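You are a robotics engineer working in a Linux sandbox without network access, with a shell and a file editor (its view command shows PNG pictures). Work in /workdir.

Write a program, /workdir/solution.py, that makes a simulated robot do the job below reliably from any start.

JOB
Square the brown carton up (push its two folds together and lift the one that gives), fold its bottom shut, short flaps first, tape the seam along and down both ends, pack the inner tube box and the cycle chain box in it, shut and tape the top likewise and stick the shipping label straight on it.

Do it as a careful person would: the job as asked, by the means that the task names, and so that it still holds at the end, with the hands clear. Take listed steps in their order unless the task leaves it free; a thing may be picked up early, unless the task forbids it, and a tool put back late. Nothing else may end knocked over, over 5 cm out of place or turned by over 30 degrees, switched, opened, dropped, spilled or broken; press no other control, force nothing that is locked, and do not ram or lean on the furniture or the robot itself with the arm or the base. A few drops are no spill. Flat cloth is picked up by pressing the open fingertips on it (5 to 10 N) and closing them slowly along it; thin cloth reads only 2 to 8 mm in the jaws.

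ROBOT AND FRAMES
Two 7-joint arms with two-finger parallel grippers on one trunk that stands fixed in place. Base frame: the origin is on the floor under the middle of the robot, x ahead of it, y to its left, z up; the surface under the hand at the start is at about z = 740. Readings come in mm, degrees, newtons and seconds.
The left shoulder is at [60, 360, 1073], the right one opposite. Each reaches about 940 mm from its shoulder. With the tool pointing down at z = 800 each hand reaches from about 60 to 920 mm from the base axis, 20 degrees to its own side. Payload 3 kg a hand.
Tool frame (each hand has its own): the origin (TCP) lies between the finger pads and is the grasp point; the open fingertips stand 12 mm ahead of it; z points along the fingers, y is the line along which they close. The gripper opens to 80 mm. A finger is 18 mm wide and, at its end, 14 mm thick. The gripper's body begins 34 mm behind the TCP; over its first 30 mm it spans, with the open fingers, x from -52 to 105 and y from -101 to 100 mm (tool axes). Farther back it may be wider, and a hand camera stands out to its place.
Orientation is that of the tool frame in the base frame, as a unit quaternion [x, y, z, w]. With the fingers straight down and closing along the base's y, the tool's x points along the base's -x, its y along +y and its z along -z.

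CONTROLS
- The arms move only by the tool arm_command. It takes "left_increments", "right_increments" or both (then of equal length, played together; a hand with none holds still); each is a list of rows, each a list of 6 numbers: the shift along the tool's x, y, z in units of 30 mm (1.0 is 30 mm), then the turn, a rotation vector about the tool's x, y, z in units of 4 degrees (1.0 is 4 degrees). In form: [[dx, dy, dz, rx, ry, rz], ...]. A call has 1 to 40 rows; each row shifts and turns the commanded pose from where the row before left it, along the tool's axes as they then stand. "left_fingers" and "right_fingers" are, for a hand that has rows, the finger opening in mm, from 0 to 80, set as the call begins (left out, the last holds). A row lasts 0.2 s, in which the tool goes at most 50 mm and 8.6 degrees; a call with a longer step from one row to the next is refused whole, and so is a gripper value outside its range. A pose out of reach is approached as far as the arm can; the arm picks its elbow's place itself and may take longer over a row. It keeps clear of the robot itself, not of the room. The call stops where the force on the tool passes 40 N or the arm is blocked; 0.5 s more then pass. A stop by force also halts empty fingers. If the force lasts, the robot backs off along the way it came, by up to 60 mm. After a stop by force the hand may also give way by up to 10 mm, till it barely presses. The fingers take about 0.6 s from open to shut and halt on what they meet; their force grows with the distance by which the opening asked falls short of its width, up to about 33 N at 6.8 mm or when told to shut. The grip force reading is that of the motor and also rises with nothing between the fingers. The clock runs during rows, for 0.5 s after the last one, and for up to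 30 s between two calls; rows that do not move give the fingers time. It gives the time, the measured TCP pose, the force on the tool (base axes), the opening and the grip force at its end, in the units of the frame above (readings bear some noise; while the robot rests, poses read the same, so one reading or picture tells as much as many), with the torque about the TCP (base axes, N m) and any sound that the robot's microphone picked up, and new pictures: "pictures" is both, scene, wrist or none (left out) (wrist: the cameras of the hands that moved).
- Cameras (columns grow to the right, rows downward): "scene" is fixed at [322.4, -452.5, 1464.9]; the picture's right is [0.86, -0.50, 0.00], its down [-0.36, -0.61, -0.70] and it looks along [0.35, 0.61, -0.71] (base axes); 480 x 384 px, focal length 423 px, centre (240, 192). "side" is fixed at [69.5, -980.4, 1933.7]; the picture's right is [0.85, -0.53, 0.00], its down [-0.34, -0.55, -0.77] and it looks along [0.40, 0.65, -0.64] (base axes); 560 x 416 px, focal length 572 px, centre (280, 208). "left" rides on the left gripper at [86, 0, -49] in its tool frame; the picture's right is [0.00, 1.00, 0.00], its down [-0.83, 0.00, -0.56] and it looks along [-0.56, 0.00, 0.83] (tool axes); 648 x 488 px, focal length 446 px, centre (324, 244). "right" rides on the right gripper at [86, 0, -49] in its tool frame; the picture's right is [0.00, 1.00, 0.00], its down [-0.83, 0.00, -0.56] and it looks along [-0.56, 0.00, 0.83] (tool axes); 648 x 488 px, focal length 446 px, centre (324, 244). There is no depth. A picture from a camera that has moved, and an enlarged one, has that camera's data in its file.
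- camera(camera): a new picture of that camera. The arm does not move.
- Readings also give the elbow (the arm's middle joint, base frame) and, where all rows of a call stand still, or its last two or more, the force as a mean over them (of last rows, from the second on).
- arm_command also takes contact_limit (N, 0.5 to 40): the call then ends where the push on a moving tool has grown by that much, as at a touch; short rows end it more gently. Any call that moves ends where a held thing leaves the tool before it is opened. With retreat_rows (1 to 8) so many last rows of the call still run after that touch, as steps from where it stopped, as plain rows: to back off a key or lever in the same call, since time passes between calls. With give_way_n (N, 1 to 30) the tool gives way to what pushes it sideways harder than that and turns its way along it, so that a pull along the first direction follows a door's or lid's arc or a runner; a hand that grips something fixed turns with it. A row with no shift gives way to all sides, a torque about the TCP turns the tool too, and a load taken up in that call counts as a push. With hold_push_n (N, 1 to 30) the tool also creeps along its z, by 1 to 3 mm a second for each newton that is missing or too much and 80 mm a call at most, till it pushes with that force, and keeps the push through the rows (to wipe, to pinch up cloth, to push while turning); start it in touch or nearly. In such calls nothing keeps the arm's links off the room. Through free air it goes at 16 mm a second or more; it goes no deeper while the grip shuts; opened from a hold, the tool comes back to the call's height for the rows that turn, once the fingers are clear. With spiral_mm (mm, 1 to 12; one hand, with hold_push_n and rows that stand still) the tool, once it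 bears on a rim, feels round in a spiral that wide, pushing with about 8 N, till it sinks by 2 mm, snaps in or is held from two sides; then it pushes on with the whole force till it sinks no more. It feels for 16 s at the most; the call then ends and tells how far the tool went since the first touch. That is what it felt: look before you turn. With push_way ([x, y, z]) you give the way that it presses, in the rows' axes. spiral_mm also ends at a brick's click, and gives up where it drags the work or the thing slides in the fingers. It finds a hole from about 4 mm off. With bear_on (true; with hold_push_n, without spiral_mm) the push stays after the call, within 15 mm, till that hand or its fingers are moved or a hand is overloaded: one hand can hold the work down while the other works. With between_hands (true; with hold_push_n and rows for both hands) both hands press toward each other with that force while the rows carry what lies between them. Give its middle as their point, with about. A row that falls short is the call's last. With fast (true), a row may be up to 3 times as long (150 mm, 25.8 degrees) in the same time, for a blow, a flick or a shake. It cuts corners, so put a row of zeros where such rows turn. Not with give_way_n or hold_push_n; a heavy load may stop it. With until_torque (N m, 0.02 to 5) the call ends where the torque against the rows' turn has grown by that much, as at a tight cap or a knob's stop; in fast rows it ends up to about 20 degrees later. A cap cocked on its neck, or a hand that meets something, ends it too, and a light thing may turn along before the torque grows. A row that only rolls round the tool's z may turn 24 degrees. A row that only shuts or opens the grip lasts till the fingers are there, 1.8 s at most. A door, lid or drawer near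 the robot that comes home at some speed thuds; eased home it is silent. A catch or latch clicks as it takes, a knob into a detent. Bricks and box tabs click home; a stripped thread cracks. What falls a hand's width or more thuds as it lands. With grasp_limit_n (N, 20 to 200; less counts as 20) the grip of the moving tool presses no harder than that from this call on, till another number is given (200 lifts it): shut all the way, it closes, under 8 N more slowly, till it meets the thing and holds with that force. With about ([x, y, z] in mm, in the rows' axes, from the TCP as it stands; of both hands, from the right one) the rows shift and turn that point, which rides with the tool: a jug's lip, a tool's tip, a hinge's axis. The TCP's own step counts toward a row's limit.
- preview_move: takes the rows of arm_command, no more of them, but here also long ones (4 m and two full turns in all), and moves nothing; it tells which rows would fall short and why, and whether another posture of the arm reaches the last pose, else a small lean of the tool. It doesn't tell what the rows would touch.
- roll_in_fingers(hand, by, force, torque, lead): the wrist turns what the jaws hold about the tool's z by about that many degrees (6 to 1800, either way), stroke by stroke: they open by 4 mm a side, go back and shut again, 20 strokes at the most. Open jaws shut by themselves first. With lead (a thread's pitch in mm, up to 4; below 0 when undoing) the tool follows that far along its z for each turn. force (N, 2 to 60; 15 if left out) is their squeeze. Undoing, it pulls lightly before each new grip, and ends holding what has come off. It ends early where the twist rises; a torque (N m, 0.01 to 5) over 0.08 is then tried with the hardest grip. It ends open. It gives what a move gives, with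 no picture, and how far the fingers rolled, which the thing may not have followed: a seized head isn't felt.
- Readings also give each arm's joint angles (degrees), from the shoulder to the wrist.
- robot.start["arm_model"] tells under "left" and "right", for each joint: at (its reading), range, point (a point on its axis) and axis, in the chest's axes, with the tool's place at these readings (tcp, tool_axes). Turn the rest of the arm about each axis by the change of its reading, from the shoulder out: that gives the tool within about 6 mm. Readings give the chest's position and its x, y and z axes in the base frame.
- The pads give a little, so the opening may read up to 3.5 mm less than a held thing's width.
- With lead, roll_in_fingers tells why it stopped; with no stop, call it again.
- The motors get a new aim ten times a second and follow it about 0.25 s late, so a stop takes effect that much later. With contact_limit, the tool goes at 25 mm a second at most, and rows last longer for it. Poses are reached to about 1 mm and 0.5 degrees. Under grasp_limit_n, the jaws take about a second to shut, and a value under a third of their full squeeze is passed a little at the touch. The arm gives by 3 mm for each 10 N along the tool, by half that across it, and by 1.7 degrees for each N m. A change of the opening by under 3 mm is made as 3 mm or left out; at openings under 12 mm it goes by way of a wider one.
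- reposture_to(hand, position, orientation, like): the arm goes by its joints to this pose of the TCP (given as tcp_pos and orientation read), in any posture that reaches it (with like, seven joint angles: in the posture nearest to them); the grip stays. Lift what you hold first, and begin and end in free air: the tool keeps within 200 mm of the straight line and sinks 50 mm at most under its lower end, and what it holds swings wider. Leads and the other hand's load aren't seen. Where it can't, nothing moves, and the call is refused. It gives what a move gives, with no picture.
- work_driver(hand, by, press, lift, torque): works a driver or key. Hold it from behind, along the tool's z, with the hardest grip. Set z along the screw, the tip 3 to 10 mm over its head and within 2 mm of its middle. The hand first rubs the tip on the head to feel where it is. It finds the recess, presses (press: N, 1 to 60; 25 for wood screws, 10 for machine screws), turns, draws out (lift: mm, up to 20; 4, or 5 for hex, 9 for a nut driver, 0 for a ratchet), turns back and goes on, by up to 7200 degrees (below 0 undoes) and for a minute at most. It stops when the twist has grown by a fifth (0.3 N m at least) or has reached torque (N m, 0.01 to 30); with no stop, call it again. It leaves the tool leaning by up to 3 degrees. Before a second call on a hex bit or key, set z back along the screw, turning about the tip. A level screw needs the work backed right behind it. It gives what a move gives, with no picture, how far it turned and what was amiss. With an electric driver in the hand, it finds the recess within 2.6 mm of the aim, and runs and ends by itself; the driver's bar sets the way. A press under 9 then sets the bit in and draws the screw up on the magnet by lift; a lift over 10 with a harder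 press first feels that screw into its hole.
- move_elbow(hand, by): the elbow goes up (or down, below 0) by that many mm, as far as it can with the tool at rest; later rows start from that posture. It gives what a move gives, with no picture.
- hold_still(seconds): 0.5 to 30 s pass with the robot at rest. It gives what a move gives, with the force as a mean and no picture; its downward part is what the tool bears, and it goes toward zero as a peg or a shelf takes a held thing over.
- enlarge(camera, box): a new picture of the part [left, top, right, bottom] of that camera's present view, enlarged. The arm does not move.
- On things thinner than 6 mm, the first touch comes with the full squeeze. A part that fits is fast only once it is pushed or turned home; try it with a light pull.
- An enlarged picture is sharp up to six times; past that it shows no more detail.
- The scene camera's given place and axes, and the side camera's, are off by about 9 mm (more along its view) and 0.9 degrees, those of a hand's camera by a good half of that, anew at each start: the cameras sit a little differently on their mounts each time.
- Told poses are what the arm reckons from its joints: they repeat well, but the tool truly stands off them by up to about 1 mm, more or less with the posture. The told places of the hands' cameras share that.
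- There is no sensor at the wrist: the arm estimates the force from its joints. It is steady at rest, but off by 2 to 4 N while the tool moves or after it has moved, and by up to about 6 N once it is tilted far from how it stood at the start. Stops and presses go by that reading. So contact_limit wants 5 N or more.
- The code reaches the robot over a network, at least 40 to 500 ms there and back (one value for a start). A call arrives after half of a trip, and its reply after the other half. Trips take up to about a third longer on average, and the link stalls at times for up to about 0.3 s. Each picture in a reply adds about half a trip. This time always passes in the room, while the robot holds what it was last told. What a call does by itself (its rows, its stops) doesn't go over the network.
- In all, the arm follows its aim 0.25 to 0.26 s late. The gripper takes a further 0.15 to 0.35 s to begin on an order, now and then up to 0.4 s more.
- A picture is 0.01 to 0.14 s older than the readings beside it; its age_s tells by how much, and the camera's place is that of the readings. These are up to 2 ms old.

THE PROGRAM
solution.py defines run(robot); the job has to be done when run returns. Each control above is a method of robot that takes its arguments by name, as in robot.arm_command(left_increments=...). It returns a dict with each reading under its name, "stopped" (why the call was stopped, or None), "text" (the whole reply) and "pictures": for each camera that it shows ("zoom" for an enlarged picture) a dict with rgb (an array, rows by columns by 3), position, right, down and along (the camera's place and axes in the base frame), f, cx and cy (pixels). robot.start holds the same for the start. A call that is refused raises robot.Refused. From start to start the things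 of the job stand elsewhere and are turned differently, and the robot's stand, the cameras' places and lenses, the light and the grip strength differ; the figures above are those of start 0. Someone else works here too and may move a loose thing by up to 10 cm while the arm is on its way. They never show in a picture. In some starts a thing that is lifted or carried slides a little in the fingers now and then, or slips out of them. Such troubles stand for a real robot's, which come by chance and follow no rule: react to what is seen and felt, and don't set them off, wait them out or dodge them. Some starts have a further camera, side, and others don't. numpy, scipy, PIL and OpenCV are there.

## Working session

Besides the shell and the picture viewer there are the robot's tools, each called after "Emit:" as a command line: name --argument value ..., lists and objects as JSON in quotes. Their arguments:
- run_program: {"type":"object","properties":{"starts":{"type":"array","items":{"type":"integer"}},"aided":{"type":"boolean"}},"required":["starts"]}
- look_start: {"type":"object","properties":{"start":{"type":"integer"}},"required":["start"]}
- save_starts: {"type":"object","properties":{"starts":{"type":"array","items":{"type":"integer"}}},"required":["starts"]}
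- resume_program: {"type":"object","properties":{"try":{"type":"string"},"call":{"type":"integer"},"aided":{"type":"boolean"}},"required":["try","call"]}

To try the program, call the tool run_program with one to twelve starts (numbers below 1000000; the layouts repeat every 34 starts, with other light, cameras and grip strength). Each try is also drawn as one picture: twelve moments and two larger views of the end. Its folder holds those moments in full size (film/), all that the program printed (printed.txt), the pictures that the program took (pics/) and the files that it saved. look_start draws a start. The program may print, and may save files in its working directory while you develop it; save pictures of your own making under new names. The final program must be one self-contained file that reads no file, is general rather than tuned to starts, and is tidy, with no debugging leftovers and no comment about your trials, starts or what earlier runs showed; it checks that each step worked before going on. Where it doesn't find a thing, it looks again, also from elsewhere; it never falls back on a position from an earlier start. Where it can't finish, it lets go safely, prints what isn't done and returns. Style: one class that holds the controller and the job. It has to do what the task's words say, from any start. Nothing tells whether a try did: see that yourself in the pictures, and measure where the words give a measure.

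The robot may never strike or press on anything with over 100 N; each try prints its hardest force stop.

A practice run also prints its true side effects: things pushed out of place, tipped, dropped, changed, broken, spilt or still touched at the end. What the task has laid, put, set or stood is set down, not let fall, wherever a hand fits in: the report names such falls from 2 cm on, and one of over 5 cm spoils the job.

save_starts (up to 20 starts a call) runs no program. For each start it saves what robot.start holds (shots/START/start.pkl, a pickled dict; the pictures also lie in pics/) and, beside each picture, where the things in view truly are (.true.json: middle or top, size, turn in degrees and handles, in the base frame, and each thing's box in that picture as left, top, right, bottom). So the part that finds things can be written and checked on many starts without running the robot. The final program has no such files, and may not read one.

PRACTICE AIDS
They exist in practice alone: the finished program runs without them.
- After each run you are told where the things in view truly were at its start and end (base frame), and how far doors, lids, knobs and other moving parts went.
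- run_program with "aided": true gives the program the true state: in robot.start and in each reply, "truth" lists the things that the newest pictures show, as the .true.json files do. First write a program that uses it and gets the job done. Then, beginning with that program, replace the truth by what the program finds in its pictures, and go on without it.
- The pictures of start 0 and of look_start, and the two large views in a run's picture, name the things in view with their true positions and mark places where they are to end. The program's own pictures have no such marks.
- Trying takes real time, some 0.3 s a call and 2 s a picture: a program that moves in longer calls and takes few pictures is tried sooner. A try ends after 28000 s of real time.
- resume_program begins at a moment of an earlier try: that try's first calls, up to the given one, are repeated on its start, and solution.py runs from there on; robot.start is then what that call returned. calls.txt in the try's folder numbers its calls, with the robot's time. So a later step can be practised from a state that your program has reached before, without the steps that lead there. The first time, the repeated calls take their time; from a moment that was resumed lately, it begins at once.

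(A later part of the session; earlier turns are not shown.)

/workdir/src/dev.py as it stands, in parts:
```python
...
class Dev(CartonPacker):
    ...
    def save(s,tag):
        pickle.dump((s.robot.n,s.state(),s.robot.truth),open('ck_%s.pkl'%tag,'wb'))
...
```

View /tmp/e1.png

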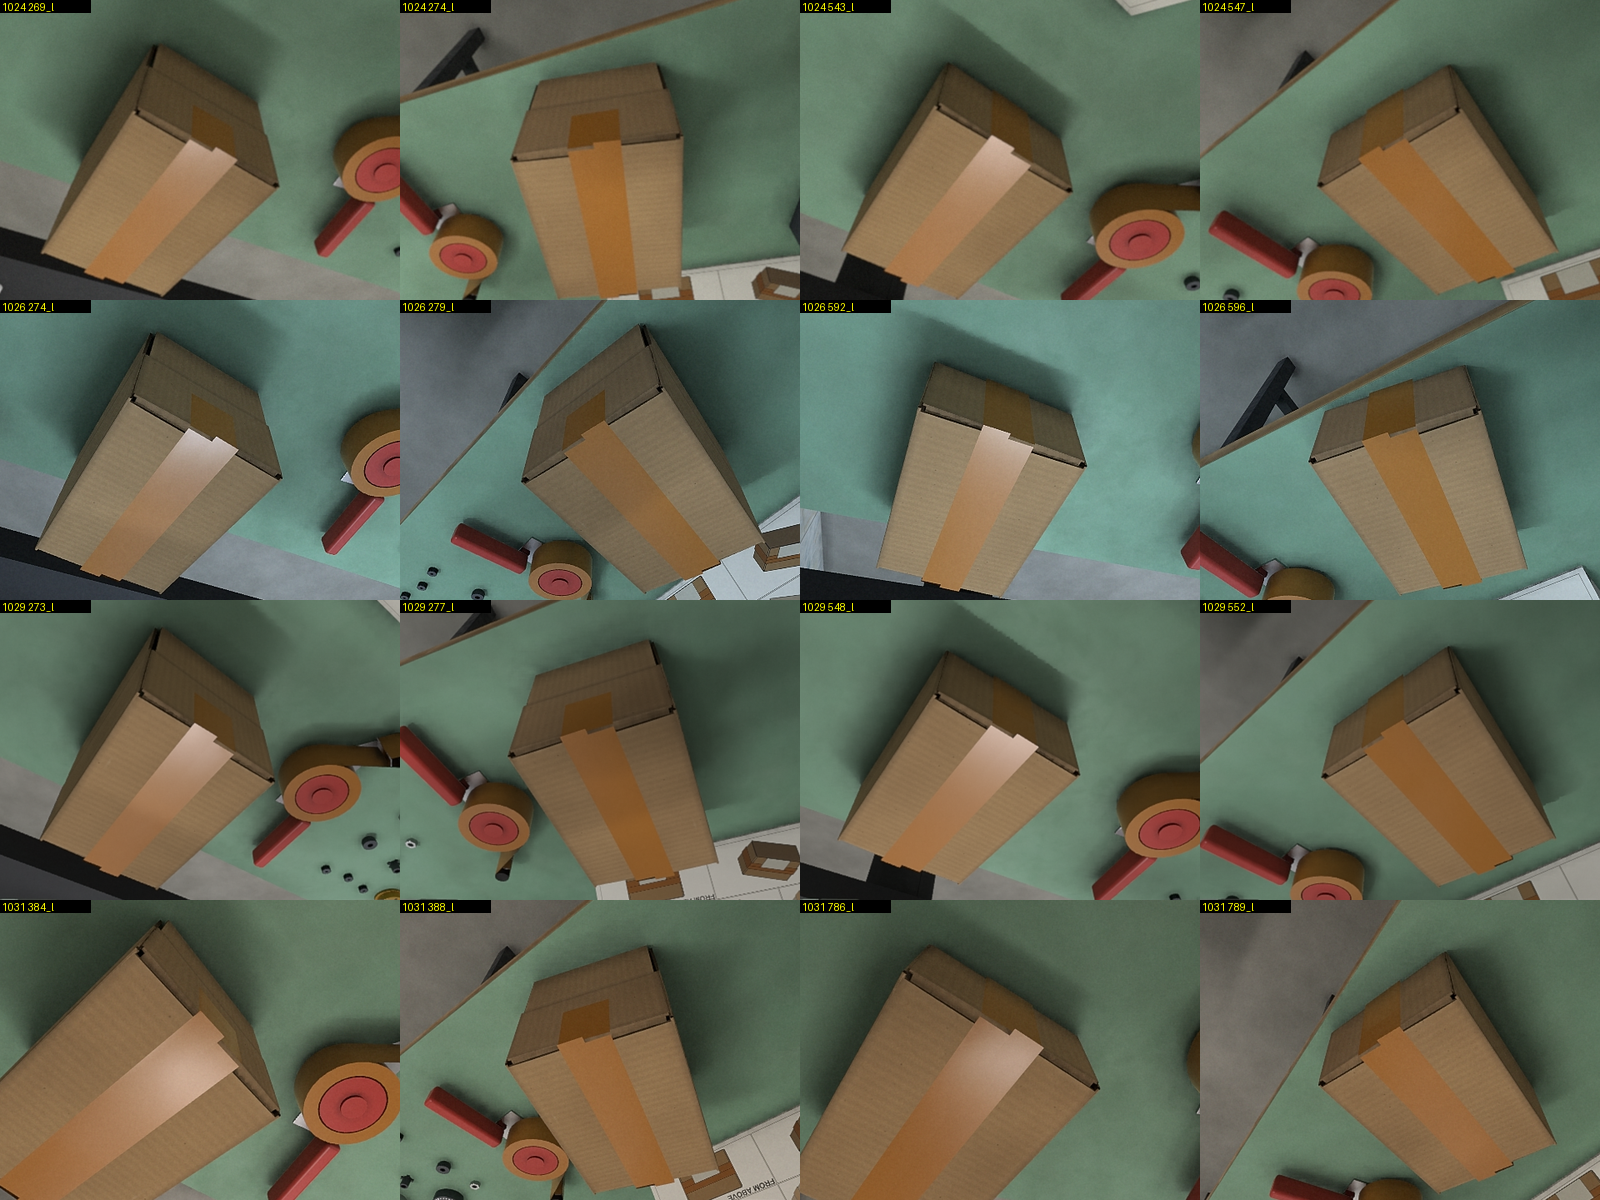

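View /tmp/e2.png

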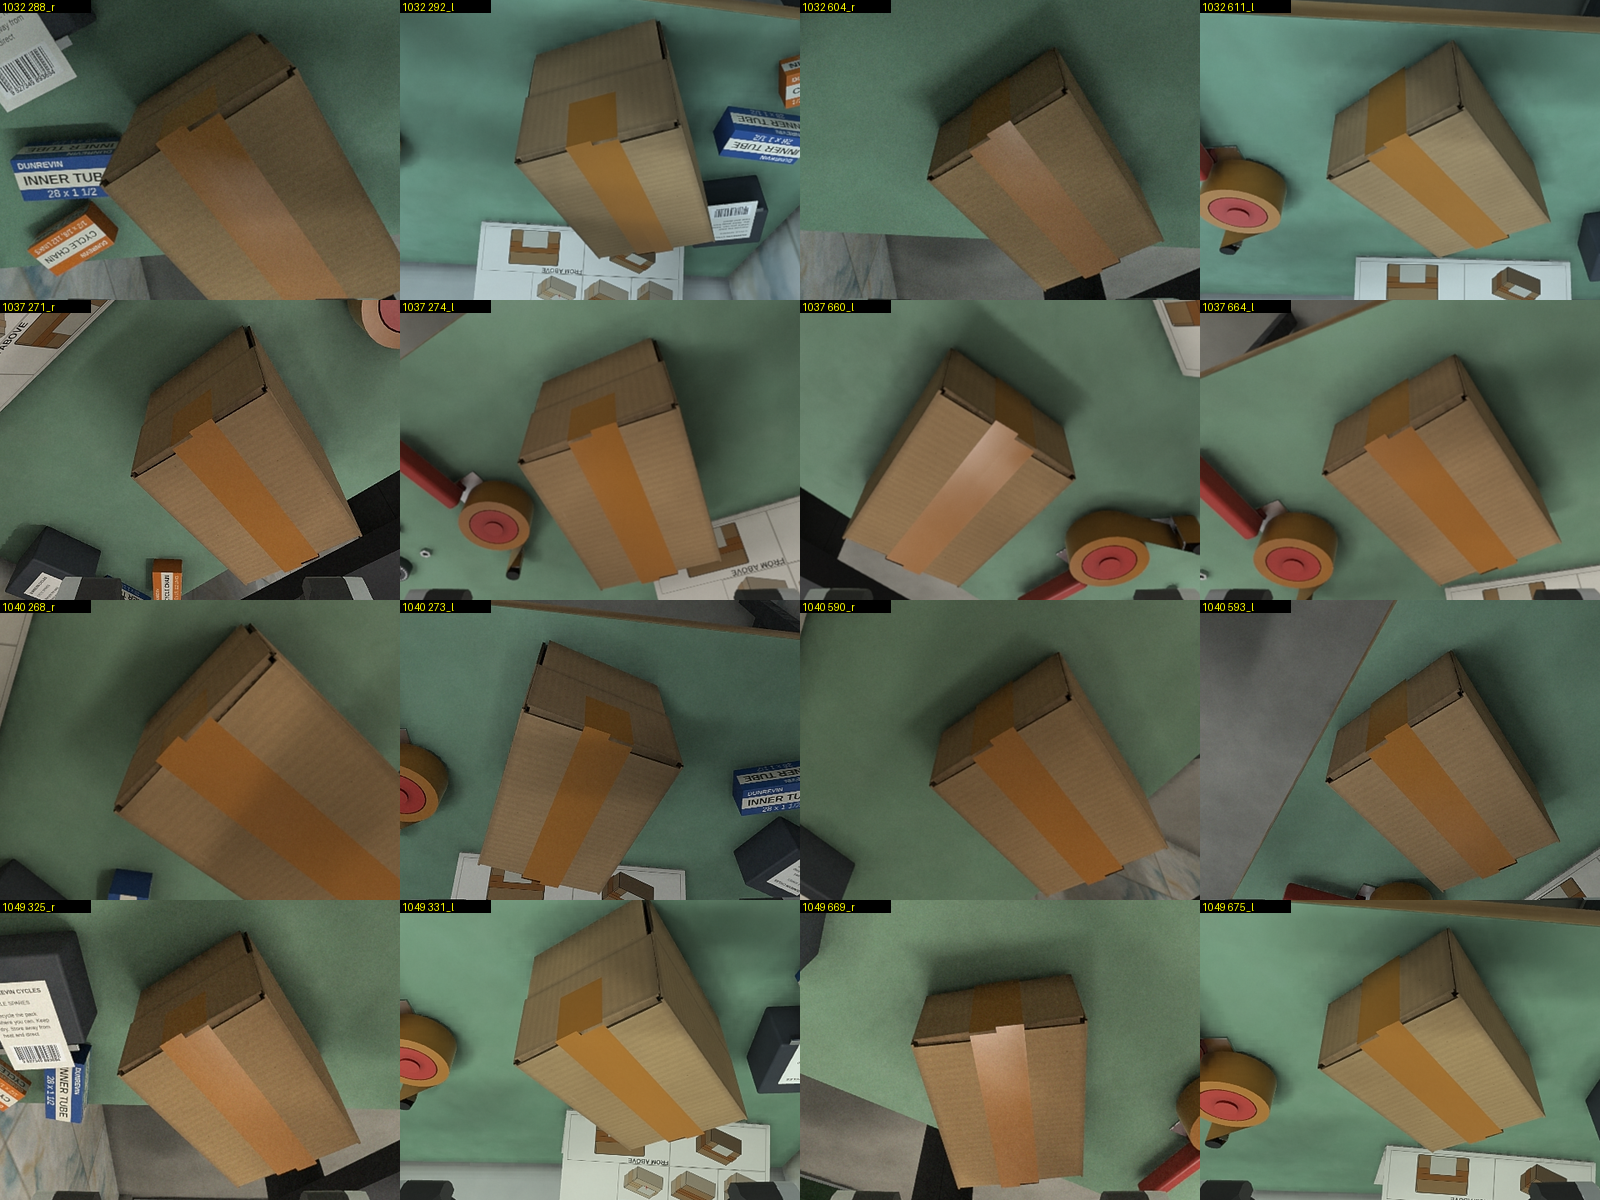

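View /tmp/e3.png

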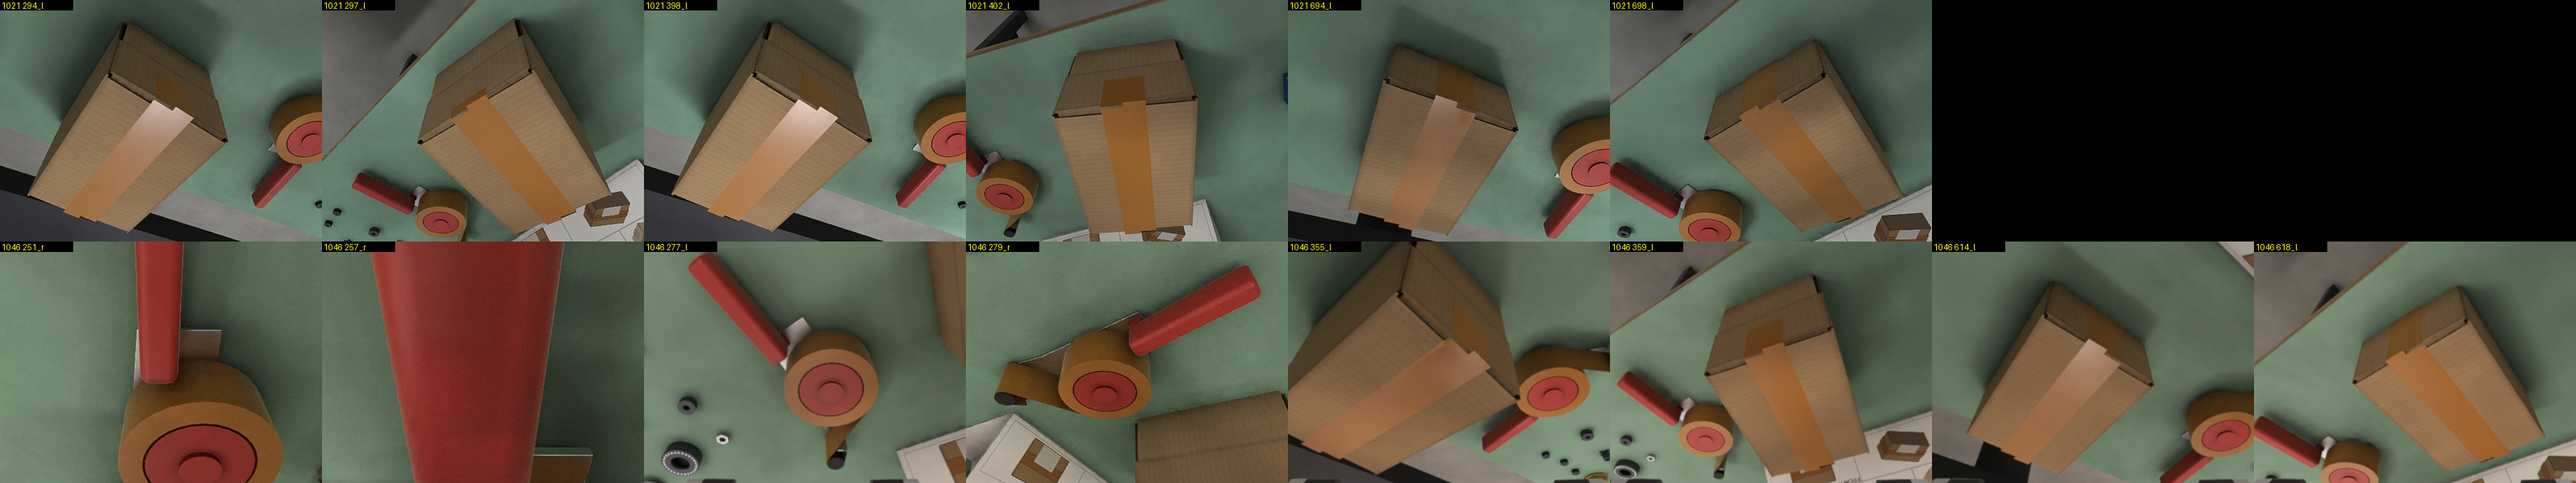

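```bash
cd /workdir; cat > tools/finals.py <<'E'
"""finals.py BATCH out starts.. : best picture of both boxes in the carton, and the last pictures"""
import sys,glob,os,numpy as np
from PIL import Image,ImageDraw
batch,out=sys.argv[1:3]; cells=[]
for s in sys.argv[3:]:
    fs=sorted(glob.glob(f'runs/{batch}_start{s}/pics/*.png')); blue=[];card=[]
    for f in fs:
        a=np.asarray(Image.open(f).convert('RGB').resize((162,122))).astype(float)
        blue.append(((a[...,2]>1.7*a[...,0])&(a[...,2]>1.35*a[...,1])&(a[...,2]>45)).mean())
        card.append(((a[...,0]>1.1*a[...,1])&(a[...,1]>1.1*a[...,2])).mean())
    sc=np.array(blue)*(np.array(card)>0.35)*(np.arange(len(fs))>len(fs)*0.55)
    i=int(np.argmax(sc))
    cells+=[(s,fs[i]),(s,fs[-2]),(s,fs[-1])]
w,h=280,210; n=6
M=Image.new('RGB',(w*n,h*((len(cells)+n-1)//n)))
for k,(s,f) in enumerate(cells):
    im=Image.open(f).convert('RGB').crop((64,30,584,420)).resize((w,h),Image.LANCZOS); d=ImageDraw.Draw(im); d.rectangle((0,0,90,12),fill=0); d.text((2,1),s+' '+os.path.basename(f)[:5],fill=(255,255,0)); M.paste(im,(w*(k%n),h*(k//n)))
M.save(out)
E
python3 tools/finals.py 105 /tmp/f1.png 1021 1024 1026 1029 1031 1032 1037 1040 1046 1049; for s in 1021 1024 1026 1029 1031 1032 1037 1040 1046 1049; do echo == $s; cat runs/105_start$s/printed.txt; done; sed -n 1,400p src/4_script.py | grep -n "def dragging" 
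```

```text
== 1021
While inspecting the bottom's tape, a stretch of the seam or of an end is bare; looking again.
While taking the label, a move fell short: stopped in row 19 (left hand): the held thing left the tool; the commanded pose is now the measured one; looking again.
While taking the label, the label is not where it was; looking again.
The job is done.
== 1024
The job is done.
== 1026
While packing the cycle chain box, a move fell short: stopped in row 20 (left hand): the held thing left the tool; the commanded pose is now the measured one; looking again.
While taping the top, a move fell short: stopped in row 14 (left hand): the held thing left the tool; the commanded pose is now the measured one; looking again.
The job is done.
== 1029
The job is done.
== 1031
While taping the bottom, a move through the air was stopped: stopped (right hand): the held thing left the tool; the commanded pose is now the measured one; looking again.
While packing the inner tube box, a move fell short: stopped in row 23 (left hand): the held thing left the tool; the commanded pose is now the measured one; looking again.
While packing the inner tube box, a move fell short: stopped in row 13 (left hand): the held thing left the tool; the commanded pose is now the measured one; looking again.
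The job is done.
== 1032
While backing off, a move fell short: out of reach
While packing the inner tube box, a move fell short: stopped in row 8 (right hand): the held thing left the tool; the commanded pose is now the measured one; looking again.
The job is done.
== 1037
While packing the inner tube box, a move fell short: stopped in row 4 (left hand): the force on the tool passed its limit at 68 N (the readings are from after the stop); the commanded pose is now the measured one; looking again.
While packing the inner tube box, a move fell short: stopped in row 1 (left hand): the force on the tool passed its limit at 40 N (the readings are from after the stop); the commanded pose is now the measured one; looking again.
The job is done.
== 1040
While taping the top, a move fell short: stopped in row 10 (right hand): the held thing left the tool; the commanded pose is now the measured one; looking again.
The job is done.
== 1046
While taping the bottom, a move fell short: stopped in row 6 (right hand): the held thing left the tool; the commanded pose is now the measured one; looking again.
The job is done.
== 1049
While packing the inner tube box, a move fell short: stopped in row 21 (left hand): the force on the tool passed its limit at 40 N (the readings are from after the stop); the commanded pose is now the measured one; looking again.
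The job is done.
260:    def dragging(hand, start, end, slant):
```

View /tmp/f1.png

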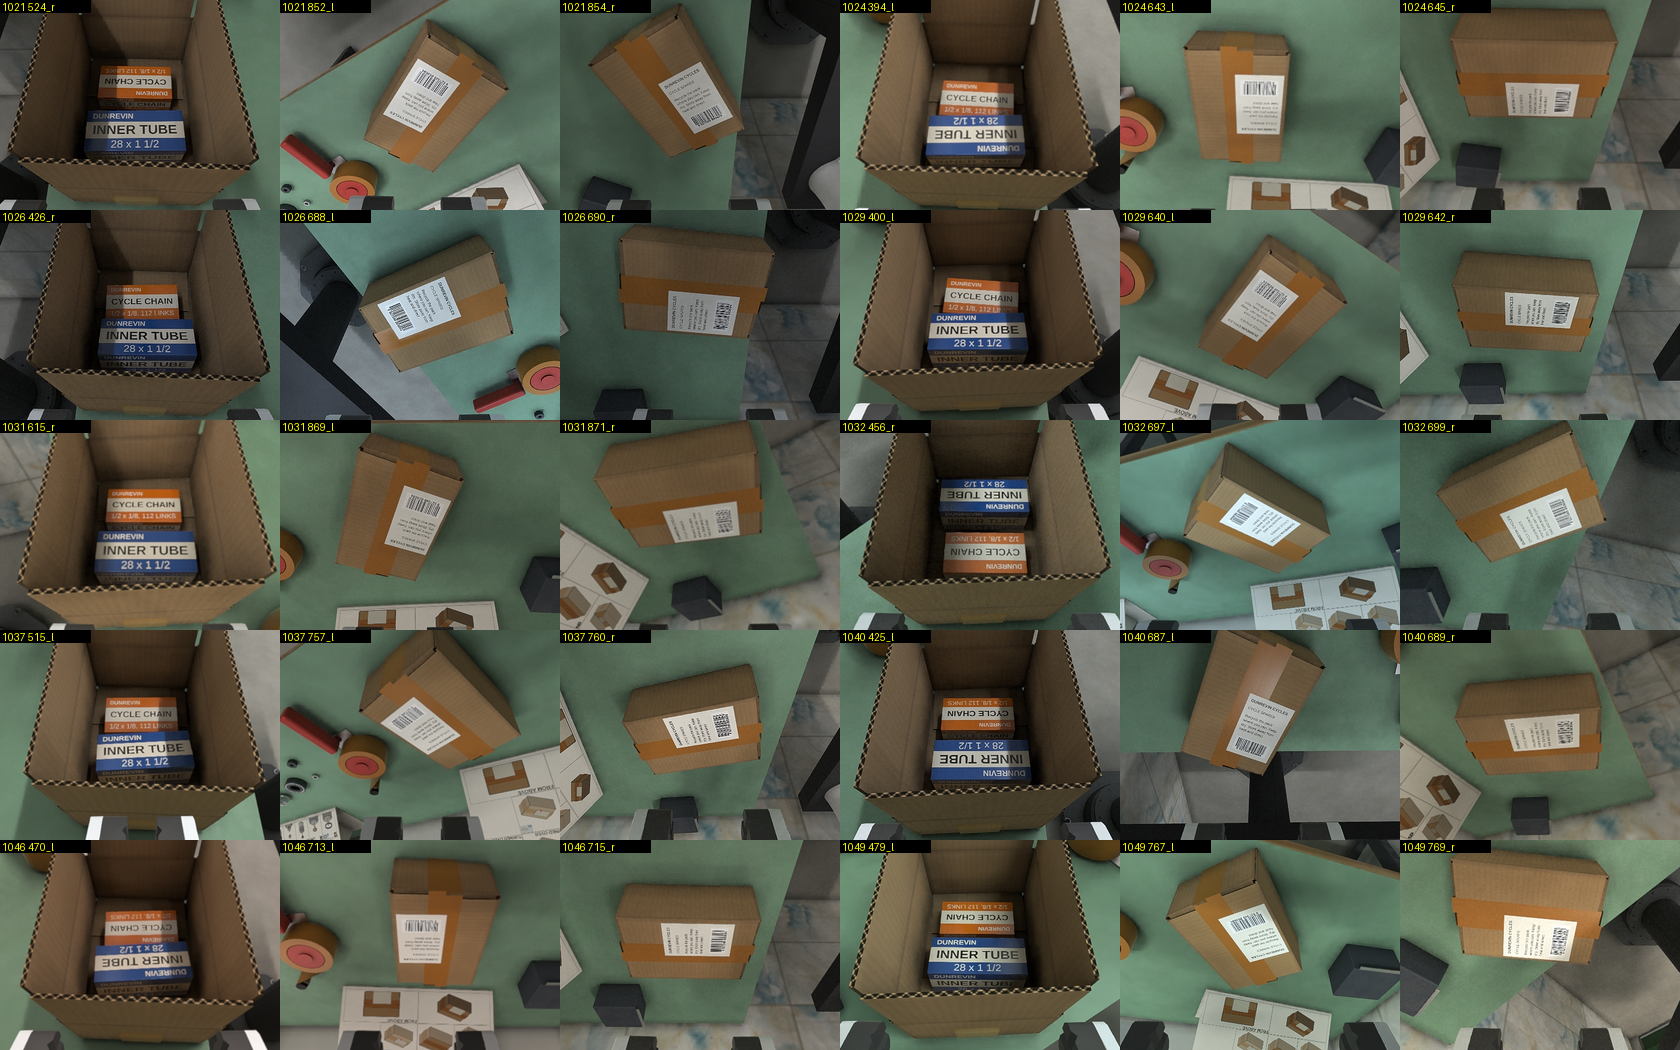

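```bash
cd /workdir; sed -n 235,285p src/4_script.py; cat src/2_arm.py
```

```text
            dict(left=holder(90)["left"] + steadier(190)["left"], step=25),
            gun((-20, 9, -10), (40, 9, -30), (100, 9, -45), step=7),
            steadier(20, step=20),
            steadier(-6, step=5, push=24),
            gun((108, 22, -47), (135, 22, -50), (135, -8, -54), step=6, turn=4),
            gun((127, -8, -54), (124, -8, last), (118, -8, last), step=5, turn=4, push=7),
            gun((118, -43, last), step=4),
            gun((116, -43, -50), step=4, turn=4),
            gun((116, -43, -35), step=4, turn=2),
            dict(gun((150, -45, -35), (150, 90, -35), step=12), **steadier(20, 130))]

    @staticmethod
    def packing(hand, grasp, release, width):
        """Take a box by its long sides, carry it over the flaps and let it go as low as the hand gets."""
        over = [shift(Z * (release[2, 3] + 105 - pose[2, 3])) @ pose for pose in (grasp, release)]
        return [
            {hand: [shift(110 * Z) @ grasp], "fingers": {hand: width + 18}},
            {hand: [grasp], "step": 5, "wary": True},
            {"fingers": {hand: 0}, "rest": 7, "grip": 20, "holds": hand},
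            {hand: over, "step": 20, "holds": hand},
            {hand: [release], "step": 10, "holds": hand},
            {"fingers": {hand: width + 10}, "rest": 4},
            {hand: over[1:], "step": 20}]

    @staticmethod
    def dragging(hand, start, end, slant):
        """Press the fingers on a box's top and draw it along the table."""
        def at(pose, up, **how):
            return dict(how, **{hand: [pose @ pressing_at(up * Z, X, slant)]})

        return [at(start, 110, fingers={hand: 12}), at(start, 14, step=15), at(start, 3, step=4),
                at(start, -3, step=1.5, push=9), at(end, -3, step=6), at(end, 110, step=15)]

    @staticmethod
    def peeling(hand, grip):
        """Pinch the end of the label that stands out of the feeder and peel it off, in its frame.
        The jaws shut in line with the feeder's edge, so that they only bend the label up."""
        def go(*moves, **how):
            return dict(how, **{hand: [lean(vec(0, -51.5 - back, 91 + up), Y, 62) @ grip for back, up in moves]})

        return [go((33, 60), fingers={hand: 50}), go((33, 0), step=10), go((0, 0), step=5),
                dict(fingers={hand: 0}, rest=6), go((20, 15), (45, 30), (70, 60), step=5), go((70, 180), step=12)]

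    @staticmethod
    def labelling(hand, grip):
        """Lay the hanging label down from its free end and draw the fingers off it, in its frame to be."""
        def go(*points, **how):
            return dict(how, **{hand: [lean(vec(0, 57 - back, 75 + up), Y, angle) @ grip
                                       for back, up, angle in points]})

        swing = [(108 * cosd(a) - (48 - a) / 20, 108 * sind(a), np.interp(a, [36, 48], [45, 50]))
class CartonPacker:
    """The controller of both arms and the job."""

    def __init__(self, robot):
        self.robot = robot
        self.reading = robot.start
        self.arms = {hand: self.arm_model(robot.start, hand) for hand in HANDS}
        self.aim = {hand: self.tool(hand) for hand in HANDS}
        self.asked = dict.fromkeys(HANDS, 80.0)          # the openings last asked for
        self.strength = 20.0                             # the grip force, as far as it has shown
        self.load = dict.fromkeys(HANDS, NO_BALLS)
        self.busy = set()                                # hands that have to stay where they are
        self.mounts = dict.fromkeys(HANDS, np.eye(4))    # how each camera sits off its told place
        self.table_colour = {}
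        self.room = {"table": np.array([[0, 0, 1, TABLE]])}
        self.edge = None                                 # the table's front edge, as a plane
        self.bench = None                                # the middle of the place to work at
        self.looks = dict(LOOKS)
        self.at = {}                                     # the things' poses
        self.things = {}                                 # their convex solids
        self.doubted = np.eye(4)
        self.attitude, self.under, self.shear, self.flaps = "on its side", 0, 2.0, np.zeros(4)
        self.to_pack = list(GOODS)
        self.tape_laid = self.taped = self.labelled = False
        self.tries = 0                                   # at the present step
        self.gun_place = None                            # where the gun is to go back to
        self.label_grip = self.label_spot = None         # how the label is held, and where it was laid
        self.proven = {}                                 # postures that served each hand in each kind of script
        self.random = np.random.RandomState(0)

    # ------------------------------------------------------------------ readings and moves

    def tool(self, hand):
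        pose = shift(self.reading[hand + "_tcp_pos"])
        pose[:3, :3] = Rotation.from_quat(self.reading[hand + "_orientation"]).as_matrix()
        return pose

    def joints(self, hand):
        return np.array(self.reading[hand + "_joint angles"], float)

    def opening(self, hand):
        return self.reading[hand + "_opening"]

    def note(self, reply):
        self.reading = reply
        self.strength = max(self.strength, *(reply[hand + "_finger_force"] - 1 for hand in HANDS))
        if reply["stopped"]:
            self.aim = {hand: self.tool(hand) for hand in HANDS}
            for hand in HANDS:
                if "(%s hand): the held thing left" % hand in reply["stopped"]:
                    self.asked[hand] = max(self.asked[hand], 12)
                    self.busy, self.load[hand] = self.busy - {hand}, NO_BALLS
        return reply["stopped"]

    def move(self, step=30.0, turn=6.0, fingers=None, rest=0, touch=None, wary=False, squeeze=None, grip=200,
             **ways):
        """Run through way points, `step` mm and `turn` degrees a row at the most.

        With `touch` the move may end at a push of that force, and a `wary` one fails at a light
        push. With `squeeze` both hands press toward each other. `grip` limits the fingers' force."""
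        fingers = fingers or {}
        self.asked.update(fingers)
        hands = [hand for hand in HANDS if hand in ways or hand in fingers]
        way = dense(side_by_side(ways, {hand: self.aim[hand] for hand in hands}), step, turn)
        way = np.concatenate([way] + [way[-1:]] * rest)
        for first in range(0, len(way) - 1, 40):
            part = way[first:first + 41]
            order = {hand + "_fingers": float(width) for hand, width in fingers.items()}
            if touch or wary:
                order["contact_limit"] = float(touch or 12)
            if fingers:
                order["grasp_limit_n"] = float(grip)
            if squeeze:
                order.update(hold_push_n=float(squeeze), between_hands=True)
            for i, hand in enumerate(hands):
                rows = inverse(part[:-1, i]) @ part[1:, i]
                turns = Rotation.from_matrix(rows[:, :3, :3]).as_rotvec(degrees=True)
                order[hand + "_increments"] = np.hstack([rows[:, :3, 3] / 30, turns / 4]).tolist()
                self.aim[hand] = part[-1, i]
            stopped = self.note(self.robot.arm_command(**order))
            if stopped and touch and "as was asked" in stopped:
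                return
            if stopped or "out of reach" in self.reading["text"]:
                self.aim.update({hand: self.tool(hand) for hand in hands})
                raise RuntimeError("a move fell short: %s" % (stopped or "out of reach"))

    def holds(self, hand):
        return self.asked[hand] == 0 and self.opening(hand) > 1.2

    def push(self, hand, force, way, before):
        """Nudge a hand along `way` till it pushes with `force` more than in the reading `before`, or
        till its jaws give; returns the shift. A push across the gun is told best by its leverage."""
        lever = np.cross(self.tool(hand)[:3, :3] @ carried(inverse(GUN_GRASP), ROLLER), way) / 1000
        gauge, scale, stiffness = "_contact_force", way, 2.2
        if self.load[hand] is GUN_BALLS and abs(way[2]) < 0.5:
            gauge, scale, stiffness = "_ft_torque", lever / (lever @ lever), 1.0
        start, gone = self.aim[hand], 0.0
        for _ in range(6):
            missing = force - np.subtract(before[hand + gauge], self.reading[hand + gauge]) @ scale
            pried = self.holds(hand) and self.opening(hand) > before[hand + "_opening"] + 0.25
            if abs(missing) < 1.3 + force / 10 or (missing > 0 and (pried or gone >= 14)):
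                break
            gone += np.clip(missing / stiffness, -4, 4)
            self.move(step=4, **{hand: [shift(gone * way) @ start]})
        return shift(gone * way)

    def play(self, script):
        """Run a script. A step with "push" ends at that force, and the hand's later steps are
        shifted to suit. A step with "holds" has to leave something in that hand."""
        offsets = dict.fromkeys(HANDS, np.eye(4))
        try:
            for step in script:
                step = {key: [offsets[key] @ pose for pose in value] if key in HANDS else value
                        for key, value in step.items()}
                force, holder = step.pop("push", None), step.pop("holds", None)
                hand = "left" if "left" in step else "right"
                way, before = [self.aim[hand], *step.get(hand, ())], self.reading
                self.move(**step)
                if force:
                    offsets[hand] = self.push(hand, force, unit((way[-1] - way[-2])[:3, 3]), before) @ offsets[hand]
                if holder and not self.holds(holder):
                    raise RuntimeError("the %s hand is empty" % holder)
        except RuntimeError:
            self.back_off([hand for hand in HANDS if any(hand in step for step in script)])
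            raise

    def back_off(self, hands):
        """After a mishap, set down what the hands hold (but for gun and label) and draw them clear."""
        def go(hand, way, **how):
            try:
                self.move(step=8, rest=3, **how, **{hand: [shift(way) @ self.tool(hand)]})
            except RuntimeError as trouble:
                print("While backing off, %s" % trouble)

        for hand in hands:
            if not self.holds(hand):
                self.load[hand] = NO_BALLS
        for hand in [hand for hand in hands if self.load[hand] is NO_BALLS and hand not in self.busy]:
            if self.holds(hand):
                go(hand, (TABLE - self.tool(hand)[2, 3]) * Z, touch=8)
                go(hand, 0 * Z, fingers={hand: np.clip(self.opening(hand) + 14, 40, 80)})
                go(hand, -70 * self.tool(hand)[:3, 2])
            else:
                go(hand, 12 * Z - 55 * self.tool(hand)[:3, 2], fingers={hand: max(self.asked[hand], 20)})
        for hand in hands:
            go(hand, 100 * Z)

    def wait(self, seconds):
        self.note(self.robot.hold_still(seconds=seconds))

    # ------------------------------------------------------------------ the arms' model

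    @staticmethod
    def arm_model(start, hand):
        told, chest = start["arm_model"][hand], np.array(start["chest position"])
        axes = unit(np.array(told["axis"], float))
        low, high = np.array(told["range"], float).T
        tool = shift(told["tcp"] + chest)
        tool[:3, :3] = Rotation.from_matrix(np.array(told["tool_axes"]).T).as_matrix()
        seeds = low + (high - low) * (0.1 + 0.8 * np.random.RandomState(1).rand(64, 7))
        seeds = seeds * vec(0.6, 0.5, 0.6, 0, 1, 0.5, 1) + vec(0, 10, 0, 120, 0, 25, 0)
        return dict(at=np.array(told["at"]), low=low, high=high, points=told["point"] + chest,
                    axes=axes, cross=np.array([np.cross(np.eye(3), a) for a in axes]),
                    tool=tool, seeds=seeds)

    def forward(self, hand, q):
        """Tool poses, joint points and joint axes for rows of joint angles."""
        arm = self.arms[hand]
        angle = np.radians(q - arm["at"])[..., None, None]
        turns = np.eye(3) + np.sin(angle) * arm["cross"] + (1 - np.cos(angle)) * (arm["cross"] @ arm["cross"])
        points, axes = np.empty((2, len(q), 7, 3))
        points[:, 0], axes[:, 0], turn = arm["points"][0], arm["axes"][0], turns[:, 0]
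        for j in range(1, 7):
            points[:, j] = points[:, j - 1] + turn @ (arm["points"][j] - arm["points"][j - 1])
            axes[:, j] = turn @ arm["axes"][j]
            turn = turn @ turns[:, j]
        tool = np.tile(np.eye(4), (len(q), 1, 1))
        tool[:, :3, :3] = turn @ arm["tool"][:3, :3]
        tool[:, :3, 3] = points[:, 6] + turn @ (arm["tool"][:3, 3] - arm["points"][6])
        return tool, points, axes

    def solve(self, hand, target, q, rounds):
        """Least joint moves toward `target`, as the controller makes them, and what is left."""
        arm = self.arms[hand]
        for i in range(rounds + 1):
            tool, points, axes = self.forward(hand, q)
            off = target[..., :3, :3] @ np.swapaxes(tool[:, :3, :3], 1, 2)
            turn = (off - np.swapaxes(off, 1, 2))[:, [2, 0, 1], [1, 2, 0]] / 2
            turn = unit(turn) * np.arctan2(norm(turn), (np.einsum("nii->n", off) - 1) / 2)[:, None]
            miss = np.hstack([(target[..., :3, 3] - tool[:, :3, 3]) / 300, turn])
            if i == rounds:
                return q, norm(miss) * 300
            jacobian = np.concatenate([np.cross(axes, tool[:, None, :3, 3] - points) / 300, axes], 2)
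            change = (jacobian @ np.linalg.solve(
                np.swapaxes(jacobian, 1, 2) @ jacobian + 1e-3 * np.eye(6), miss[..., None]))[..., 0]
            change /= np.maximum(1, 2 * np.abs(change).max(1))[:, None]
            q = np.clip(q + np.degrees(change), arm["low"], arm["high"])

    def hand_balls(self, hand):
        return np.vstack([HAND_BALLS, self.load[hand]])

    def balls(self, hand, q):
        """Centres and radii of balls that fill the arm (first) and the hand with its load."""
        tool, points, axes = self.forward(hand, q)
        shoulder, upper, elbow, wrist = (points[:, j] for j in (1, 2, 3, 5))
        fore = wrist - axes[:, 4] * np.sum((wrist - elbow) * axes[:, 4], 1)[:, None]
        fork = 0.35 * fore + 0.65 * wrist
        arm = [shoulder + 70 * axes[:, 1], shoulder - 70 * axes[:, 1], shoulder - 150 * Z,
               0.55 * shoulder + 0.45 * upper, 0.2 * shoulder + 0.8 * upper,
               elbow + 50 * axes[:, 3], elbow - 50 * axes[:, 3], 0.72 * fore + 0.28 * wrist,
               0.5 * (fore + wrist), fork + 60 * axes[:, 5], fork - 60 * axes[:, 5],
               wrist + 72 * axes[:, 5], wrist - 72 * axes[:, 5], wrist]
        held = self.hand_balls(hand)
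        return np.concatenate([np.stack(arm, 1), carried(tool, held[:, :3])], 1), np.r_[ARM_RADII, held[:, 3]]

    @staticmethod
    def gap(centres, radii, solids):
        """How far balls keep from convex solids, over the last axis of balls."""
        gaps = np.full(centres.shape[:-2], 200.0)
        for planes in solids:
            outside = (centres @ planes[:, :3].T - planes[:, 3]).max(-1)
            gaps = np.minimum(gaps, (outside - radii).min(-1))
        return gaps

    @staticmethod
    def apart(one, two):
        """The gaps between all balls of one set and all of another."""
        squares = (np.sum(one[0] ** 2, -1)[..., None] + np.sum(two[0] ** 2, -1)[..., None, :]
                   - 2 * one[0] @ np.swapaxes(two[0], -1, -2))
        return np.sqrt(np.maximum(squares, 0)) - one[1][:, None] - two[1]

    def own_gap(self, centres, radii):
        """The gap of an arm to the room, of its hand to its own links and of its wrist to its shoulder."""
        def some(first, last):
            return centres[..., first:last, :], radii[first:last]

        links = len(ARM_RADII)
        return np.minimum.reduce([self.gap(*some(3, links), self.room.values()),
                                  self.apart(some(0, 9), some(links + 3, None)).min((-1, -2)) + 15,
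                                  self.apart(some(0, 3), some(9, links + 3)).min((-1, -2)) - 8])

    def solids(self, ignore=()):
        return ([planes for name, planes in self.room.items() if name not in ignore]
                + [planes for name, solids in self.things.items() if name not in ignore for planes in solids])

    # ------------------------------------------------------------------ planning

    def follow(self, hand, ways, q, solids, avoid):
        """The joint path along each way from a posture at its start, and the path's least margin."""
        arm, path, score = self.arms[hand], [], np.full(len(q), 20.0)
        for k in range(ways.shape[1]):
            before = q
            q, miss = self.solve(hand, ways[:, k], q, 3)
            centres, radii = self.balls(hand, q)
            gap = np.minimum.reduce([self.own_gap(centres, radii), self.apart((centres, radii), avoid).min((1, 2)),
                                     self.gap(centres[:, WRIST], radii[WRIST], solids)])
            score = np.minimum.reduce([
                score, np.minimum(q - arm["low"], arm["high"] - q).min(1), q[:, 3] - 35, gap / 2,
                (45 - np.abs(q - before).max(1)) / 1.5, 30 - 10 * miss])
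            path.append(q)
        return np.stack(path, 1), score

    def postures(self, hand, ways, width, ignore, avoid, hints=()):
        """For each way, the best few joint paths along it, as (score, path), the best first."""
        held, solids, length = self.hand_balls(hand), self.solids(ignore), max(map(len, ways))
        ways = np.array([np.concatenate([w] + [w[-1:]] * (length - len(w))) for w in ways])
        tips, worked_on = finger_balls(width), ("table", "carton") if self.taped else ("table",)
        room = np.minimum(
            self.gap(carried(ways, held[:, :3]), held[:, 3], solids),
            self.gap(carried(ways, tips[:, :3]), tips[:, 3], self.solids((*ignore, *worked_on))) + 5).min(1) / 2
        free, usable = hand not in self.busy, np.flatnonzero(room > -6)
        seeds = [*hints, *self.arms[hand]["seeds"][:max(15, 500 // max(len(usable), 1))]]
        seeds = [self.joints(hand)] + free * seeds
        starts, found = list(itertools.product(usable, seeds)), [[] for _ in ways]
        for _ in range(1 + free):
            if not starts:
                break
            index, q = map(np.array, zip(*starts))
            q, miss = self.solve(hand, ways[index, 0], q, 24)
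            index = index[miss < 1]
            paths, scores = self.follow(hand, ways[index], q[miss < 1], solids, avoid)
            scores = np.minimum(scores, room[index])
            awkward = (norm(paths[:, 0] - self.joints(hand)) / 100
                       + np.maximum(0, np.abs(paths[:, 0, [0, 2]]) - 85).sum(1) / 15)
            for i, score, path in zip(index, scores - awkward * np.clip(scores / 12, 0.1, 1), paths):
                found[i].append((score, path))
            found = list(map(self.best_few, found))
            starts = [(i, path[0] + 18 * self.random.randn(7)) for i, paths in enumerate(found)
                      for score, path in paths[:2] * 4 if -30 < score and paths[0][0] < min(room[i] - 2, 12)]
        return found

    @staticmethod
    def best_few(paths):
        kept = []
        for score, path in sorted(paths, key=lambda entry: -entry[0]):
            if len(kept) < 5 and all(np.abs(path[0] - other[0]).max() > 12 for _, other in kept):
                kept.append((score, path))
        return kept

    def rate(self, scripts, ignore=(), avoid=None):
        """For each script a score (above 0: it can be played) and the hands' joint paths."""
        lines = [timeline(script) for script in scripts]
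        found = [{} for _ in lines]
        for hand in HANDS:
            users = [i for i, line in enumerate(lines) if hand in line]
            if not users:
                continue
            keep_off = avoid or (self.arms[OTHER[hand]]["points"][:1], vec(170))
            if OTHER[hand] in self.busy and OTHER[hand] not in lines[users[0]]:
                keep_off = self.standing(OTHER[hand])
            widths = [step["fingers"][hand] for step in scripts[users[0]] if hand in step.get("fingers", ())]
            ways = [lines[i][hand] for i in users]
            width, hints = max(widths, default=self.opening(hand)), self.proven.get((hand, len(scripts[0])), ())
            for i, paths in zip(users, self.postures(hand, ways, width, ignore, keep_off, hints)):
                found[i][hand] = [(score, path[:len(lines[i][hand])]) for score, path in paths]
        rated = [self.best_pair(paths) for paths in found]
        for score, paths in sorted(rated, key=lambda entry: entry[0])[-3:]:
            for hand in paths if score > -2 else ():
                kind = hand, len(scripts[0])
                self.proven[kind] = [paths[hand][0], *self.proven.get(kind, ())][:5]
        return rated

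    def best_pair(self, paths):
        best, links = (-99.0, None), len(ARM_RADII) + 3
        for choice in itertools.product(*paths.values()):
            score = min(s for s, _ in choice) + 0.02 * sum(s for s, _ in choice)
            chosen = {hand: path for hand, (_, path) in zip(paths, choice)}
            if len(chosen) == 2 and score > max(best[0], -10):
                gaps = self.apart(*(self.balls(hand, path) for hand, path in chosen.items()))
                gaps[:, links:, links:] += 25
                score = min(score, gaps.min() / 2 + 0.05 * score)
            if score > best[0]:
                best = score, chosen
        return best

    def standing(self, hand):
        centres, radii = self.balls(hand, self.joints(hand)[None])
        return centres[0], radii

    def prepare(self, what, scripts, costs=0.0, ignore=()):
        """Choose among scripts, bring the hands to the start of the best and return its number."""
        for attempt in range(2):
            rated = self.rate(scripts, ignore)
            scores = np.array([score for score, _ in rated])
            order = [i for i in np.argsort(costs - scores + 1000 * (scores < 0)) if scores[i] > -2]
            for i in order[:4]:
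                if self.bring(rated[i][1]):
                    return i
            if not order or attempt:
                raise RuntimeError("the arms find no way to " + what)
            for hand in sorted(set(HANDS) - self.busy):
                self.park(hand)

    def bring(self, paths):
        """Bring hands to the first postures of their paths, and an idle arm out of their way."""
        for hand, path in paths.items():
            idle = OTHER[hand]
            if idle not in paths and idle not in self.busy:
                centres, radii = self.balls(hand, path)
                swept = centres.reshape(-1, 3), np.tile(radii + FINGER, len(path))
                if self.apart(swept, self.standing(idle)).min() < 20:
                    self.park(idle, swept)
        waiting = {hand: path[0] for hand, path in paths.items()}
        for attempt in range(3):
            for hand in list(waiting) * 2:
                if hand in waiting and self.travel(hand, waiting[hand]):
                    del waiting[hand]
            if not waiting:
                return True
            blocker = OTHER[list(waiting)[attempt % len(waiting)]]
            if blocker not in self.busy and attempt < 2:
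                self.park(blocker)
                if blocker in paths:
                    waiting[blocker] = paths[blocker][0]
        return False

    def park(self, hand, avoid=None):
        """Put a hand high up on its own side."""
        side = 1 if hand == "left" else -1
        spots = list(itertools.product((280, 420), (150, 300, 450, 600), (1120, 1270)))
        rated = self.rate([[{hand: [lean(vec(x, side * y, z), -X, 0)]}] for x, y, z in spots], avoid=avoid)
        order = np.argsort([-score - (min(y, 450) + z - x) / 100 for (score, _), (x, y, z) in zip(rated, spots)])
        return any(rated[i][0] > 0 and self.travel(hand, rated[i][1][hand][0]) for i in order[:5])

    def route(self, hand, goal):
        """Postures to go through by straight joint moves, clear of everything; None if none."""
        arm, start = self.arms[hand], self.joints(hand)
        solids, other = self.solids(), self.standing(OTHER[hand])
        held = np.vstack([self.hand_balls(hand), finger_balls(self.opening(hand))])

        def gaps(q):
            centres, radii = self.balls(hand, q)
            ends = carried(self.forward(hand, q)[0], held[:, :3])
            return np.column_stack([
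                self.own_gap(centres, radii), self.gap(centres[:, WRIST], radii[WRIST], solids),
                self.gap(ends, held[:, 3], solids), self.apart((centres, radii), other).min((1, 2))])

        at_start, at_goal = gaps(np.array([start, goal]))

        def clear(q):
            need = np.minimum(at_start + 0.3 * np.abs(q - start).max(1)[:, None],
                              at_goal + 0.3 * np.abs(q - goal).max(1)[:, None])
            return (gaps(q) > np.minimum(need - 4, 25)).all(1)

        def free(a, b):
            return clear(np.linspace(a, b, int(np.abs(b - a).max() / 2.5) + 2)).all()

        if at_goal[3] < -3:
            return None
        if free(start, goal):
            return [start, goal]
        ends = np.array([start, goal])
        raised = [self.solve(hand, shift(up * Z) @ self.forward(hand, ends)[0], ends, 8)[0] for up in (70, 150, 260)]
        line = np.linspace(*raised[-1], 300)
        strays = line + self.random.randn(300, 7) * self.random.uniform(5, 40, (300, 1))
        stops = np.clip(np.vstack([*raised, line[::30], strays]), arm["low"] + 6, arm["high"] - 6)
        stops = np.vstack([ends, stops[clear(stops)]])
        lengths, checked = norm(stops[:, None] - stops) + 15, set()
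        for _ in range(500):
            before, chain = dijkstra(lengths, indices=1, return_predecessors=True)[1], [0]
            while before[chain[-1]] >= 0:
                chain.append(before[chain[-1]])
            if chain[-1] != 1:
                break
            for i, j in zip(chain, chain[1:]):
                if (i, j) not in checked and not free(stops[i], stops[j]):
                    lengths[i, j] = lengths[j, i] = 0
                    break
                checked.add((i, j))
            else:
                return list(stops[chain])
        return None

    def travel(self, hand, goal):
        """Go to a posture through free air; False if there is no way."""
        if np.abs(goal - self.joints(hand)).max() < 0.3:
            return True
        stops = self.route(hand, goal)
        if stops is None:
            return False
        legs = list(zip(stops, stops[1:]))
        # Long legs are run fast, which would turn the gun in a weak grip.
        longest = 50 if self.load[hand] is GUN_BALLS and self.strength < 31 else np.inf
        while legs:
            a, b = legs.pop(0)
            tools = self.forward(hand, np.linspace(a, b, 9))[0]
            line = tools[:, :3, 3]
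            if (norm(line - np.linspace(line[0], line[-1], 9)).max() > 90 or np.abs(b - a).max() > 100
                    or line[:, 2].min() < min(line[0, 2], line[-1, 2]) - 25 or norm(line[-1] - line[0]) > longest):
                legs[:0] = [(a, (a + b) / 2), ((a + b) / 2, b)]
                continue
            try:
                stopped = self.note(self.robot.reposture_to(
                    hand=hand, position=line[-1].tolist(), like=b.tolist(),
                    orientation=Rotation.from_matrix(tools[-1, :3, :3]).as_quat().tolist()))
            except self.robot.Refused:
                return False
            self.aim[hand] = self.tool(hand)
            if stopped:
                raise RuntimeError("a move through the air was stopped: " + stopped)
        return True
```

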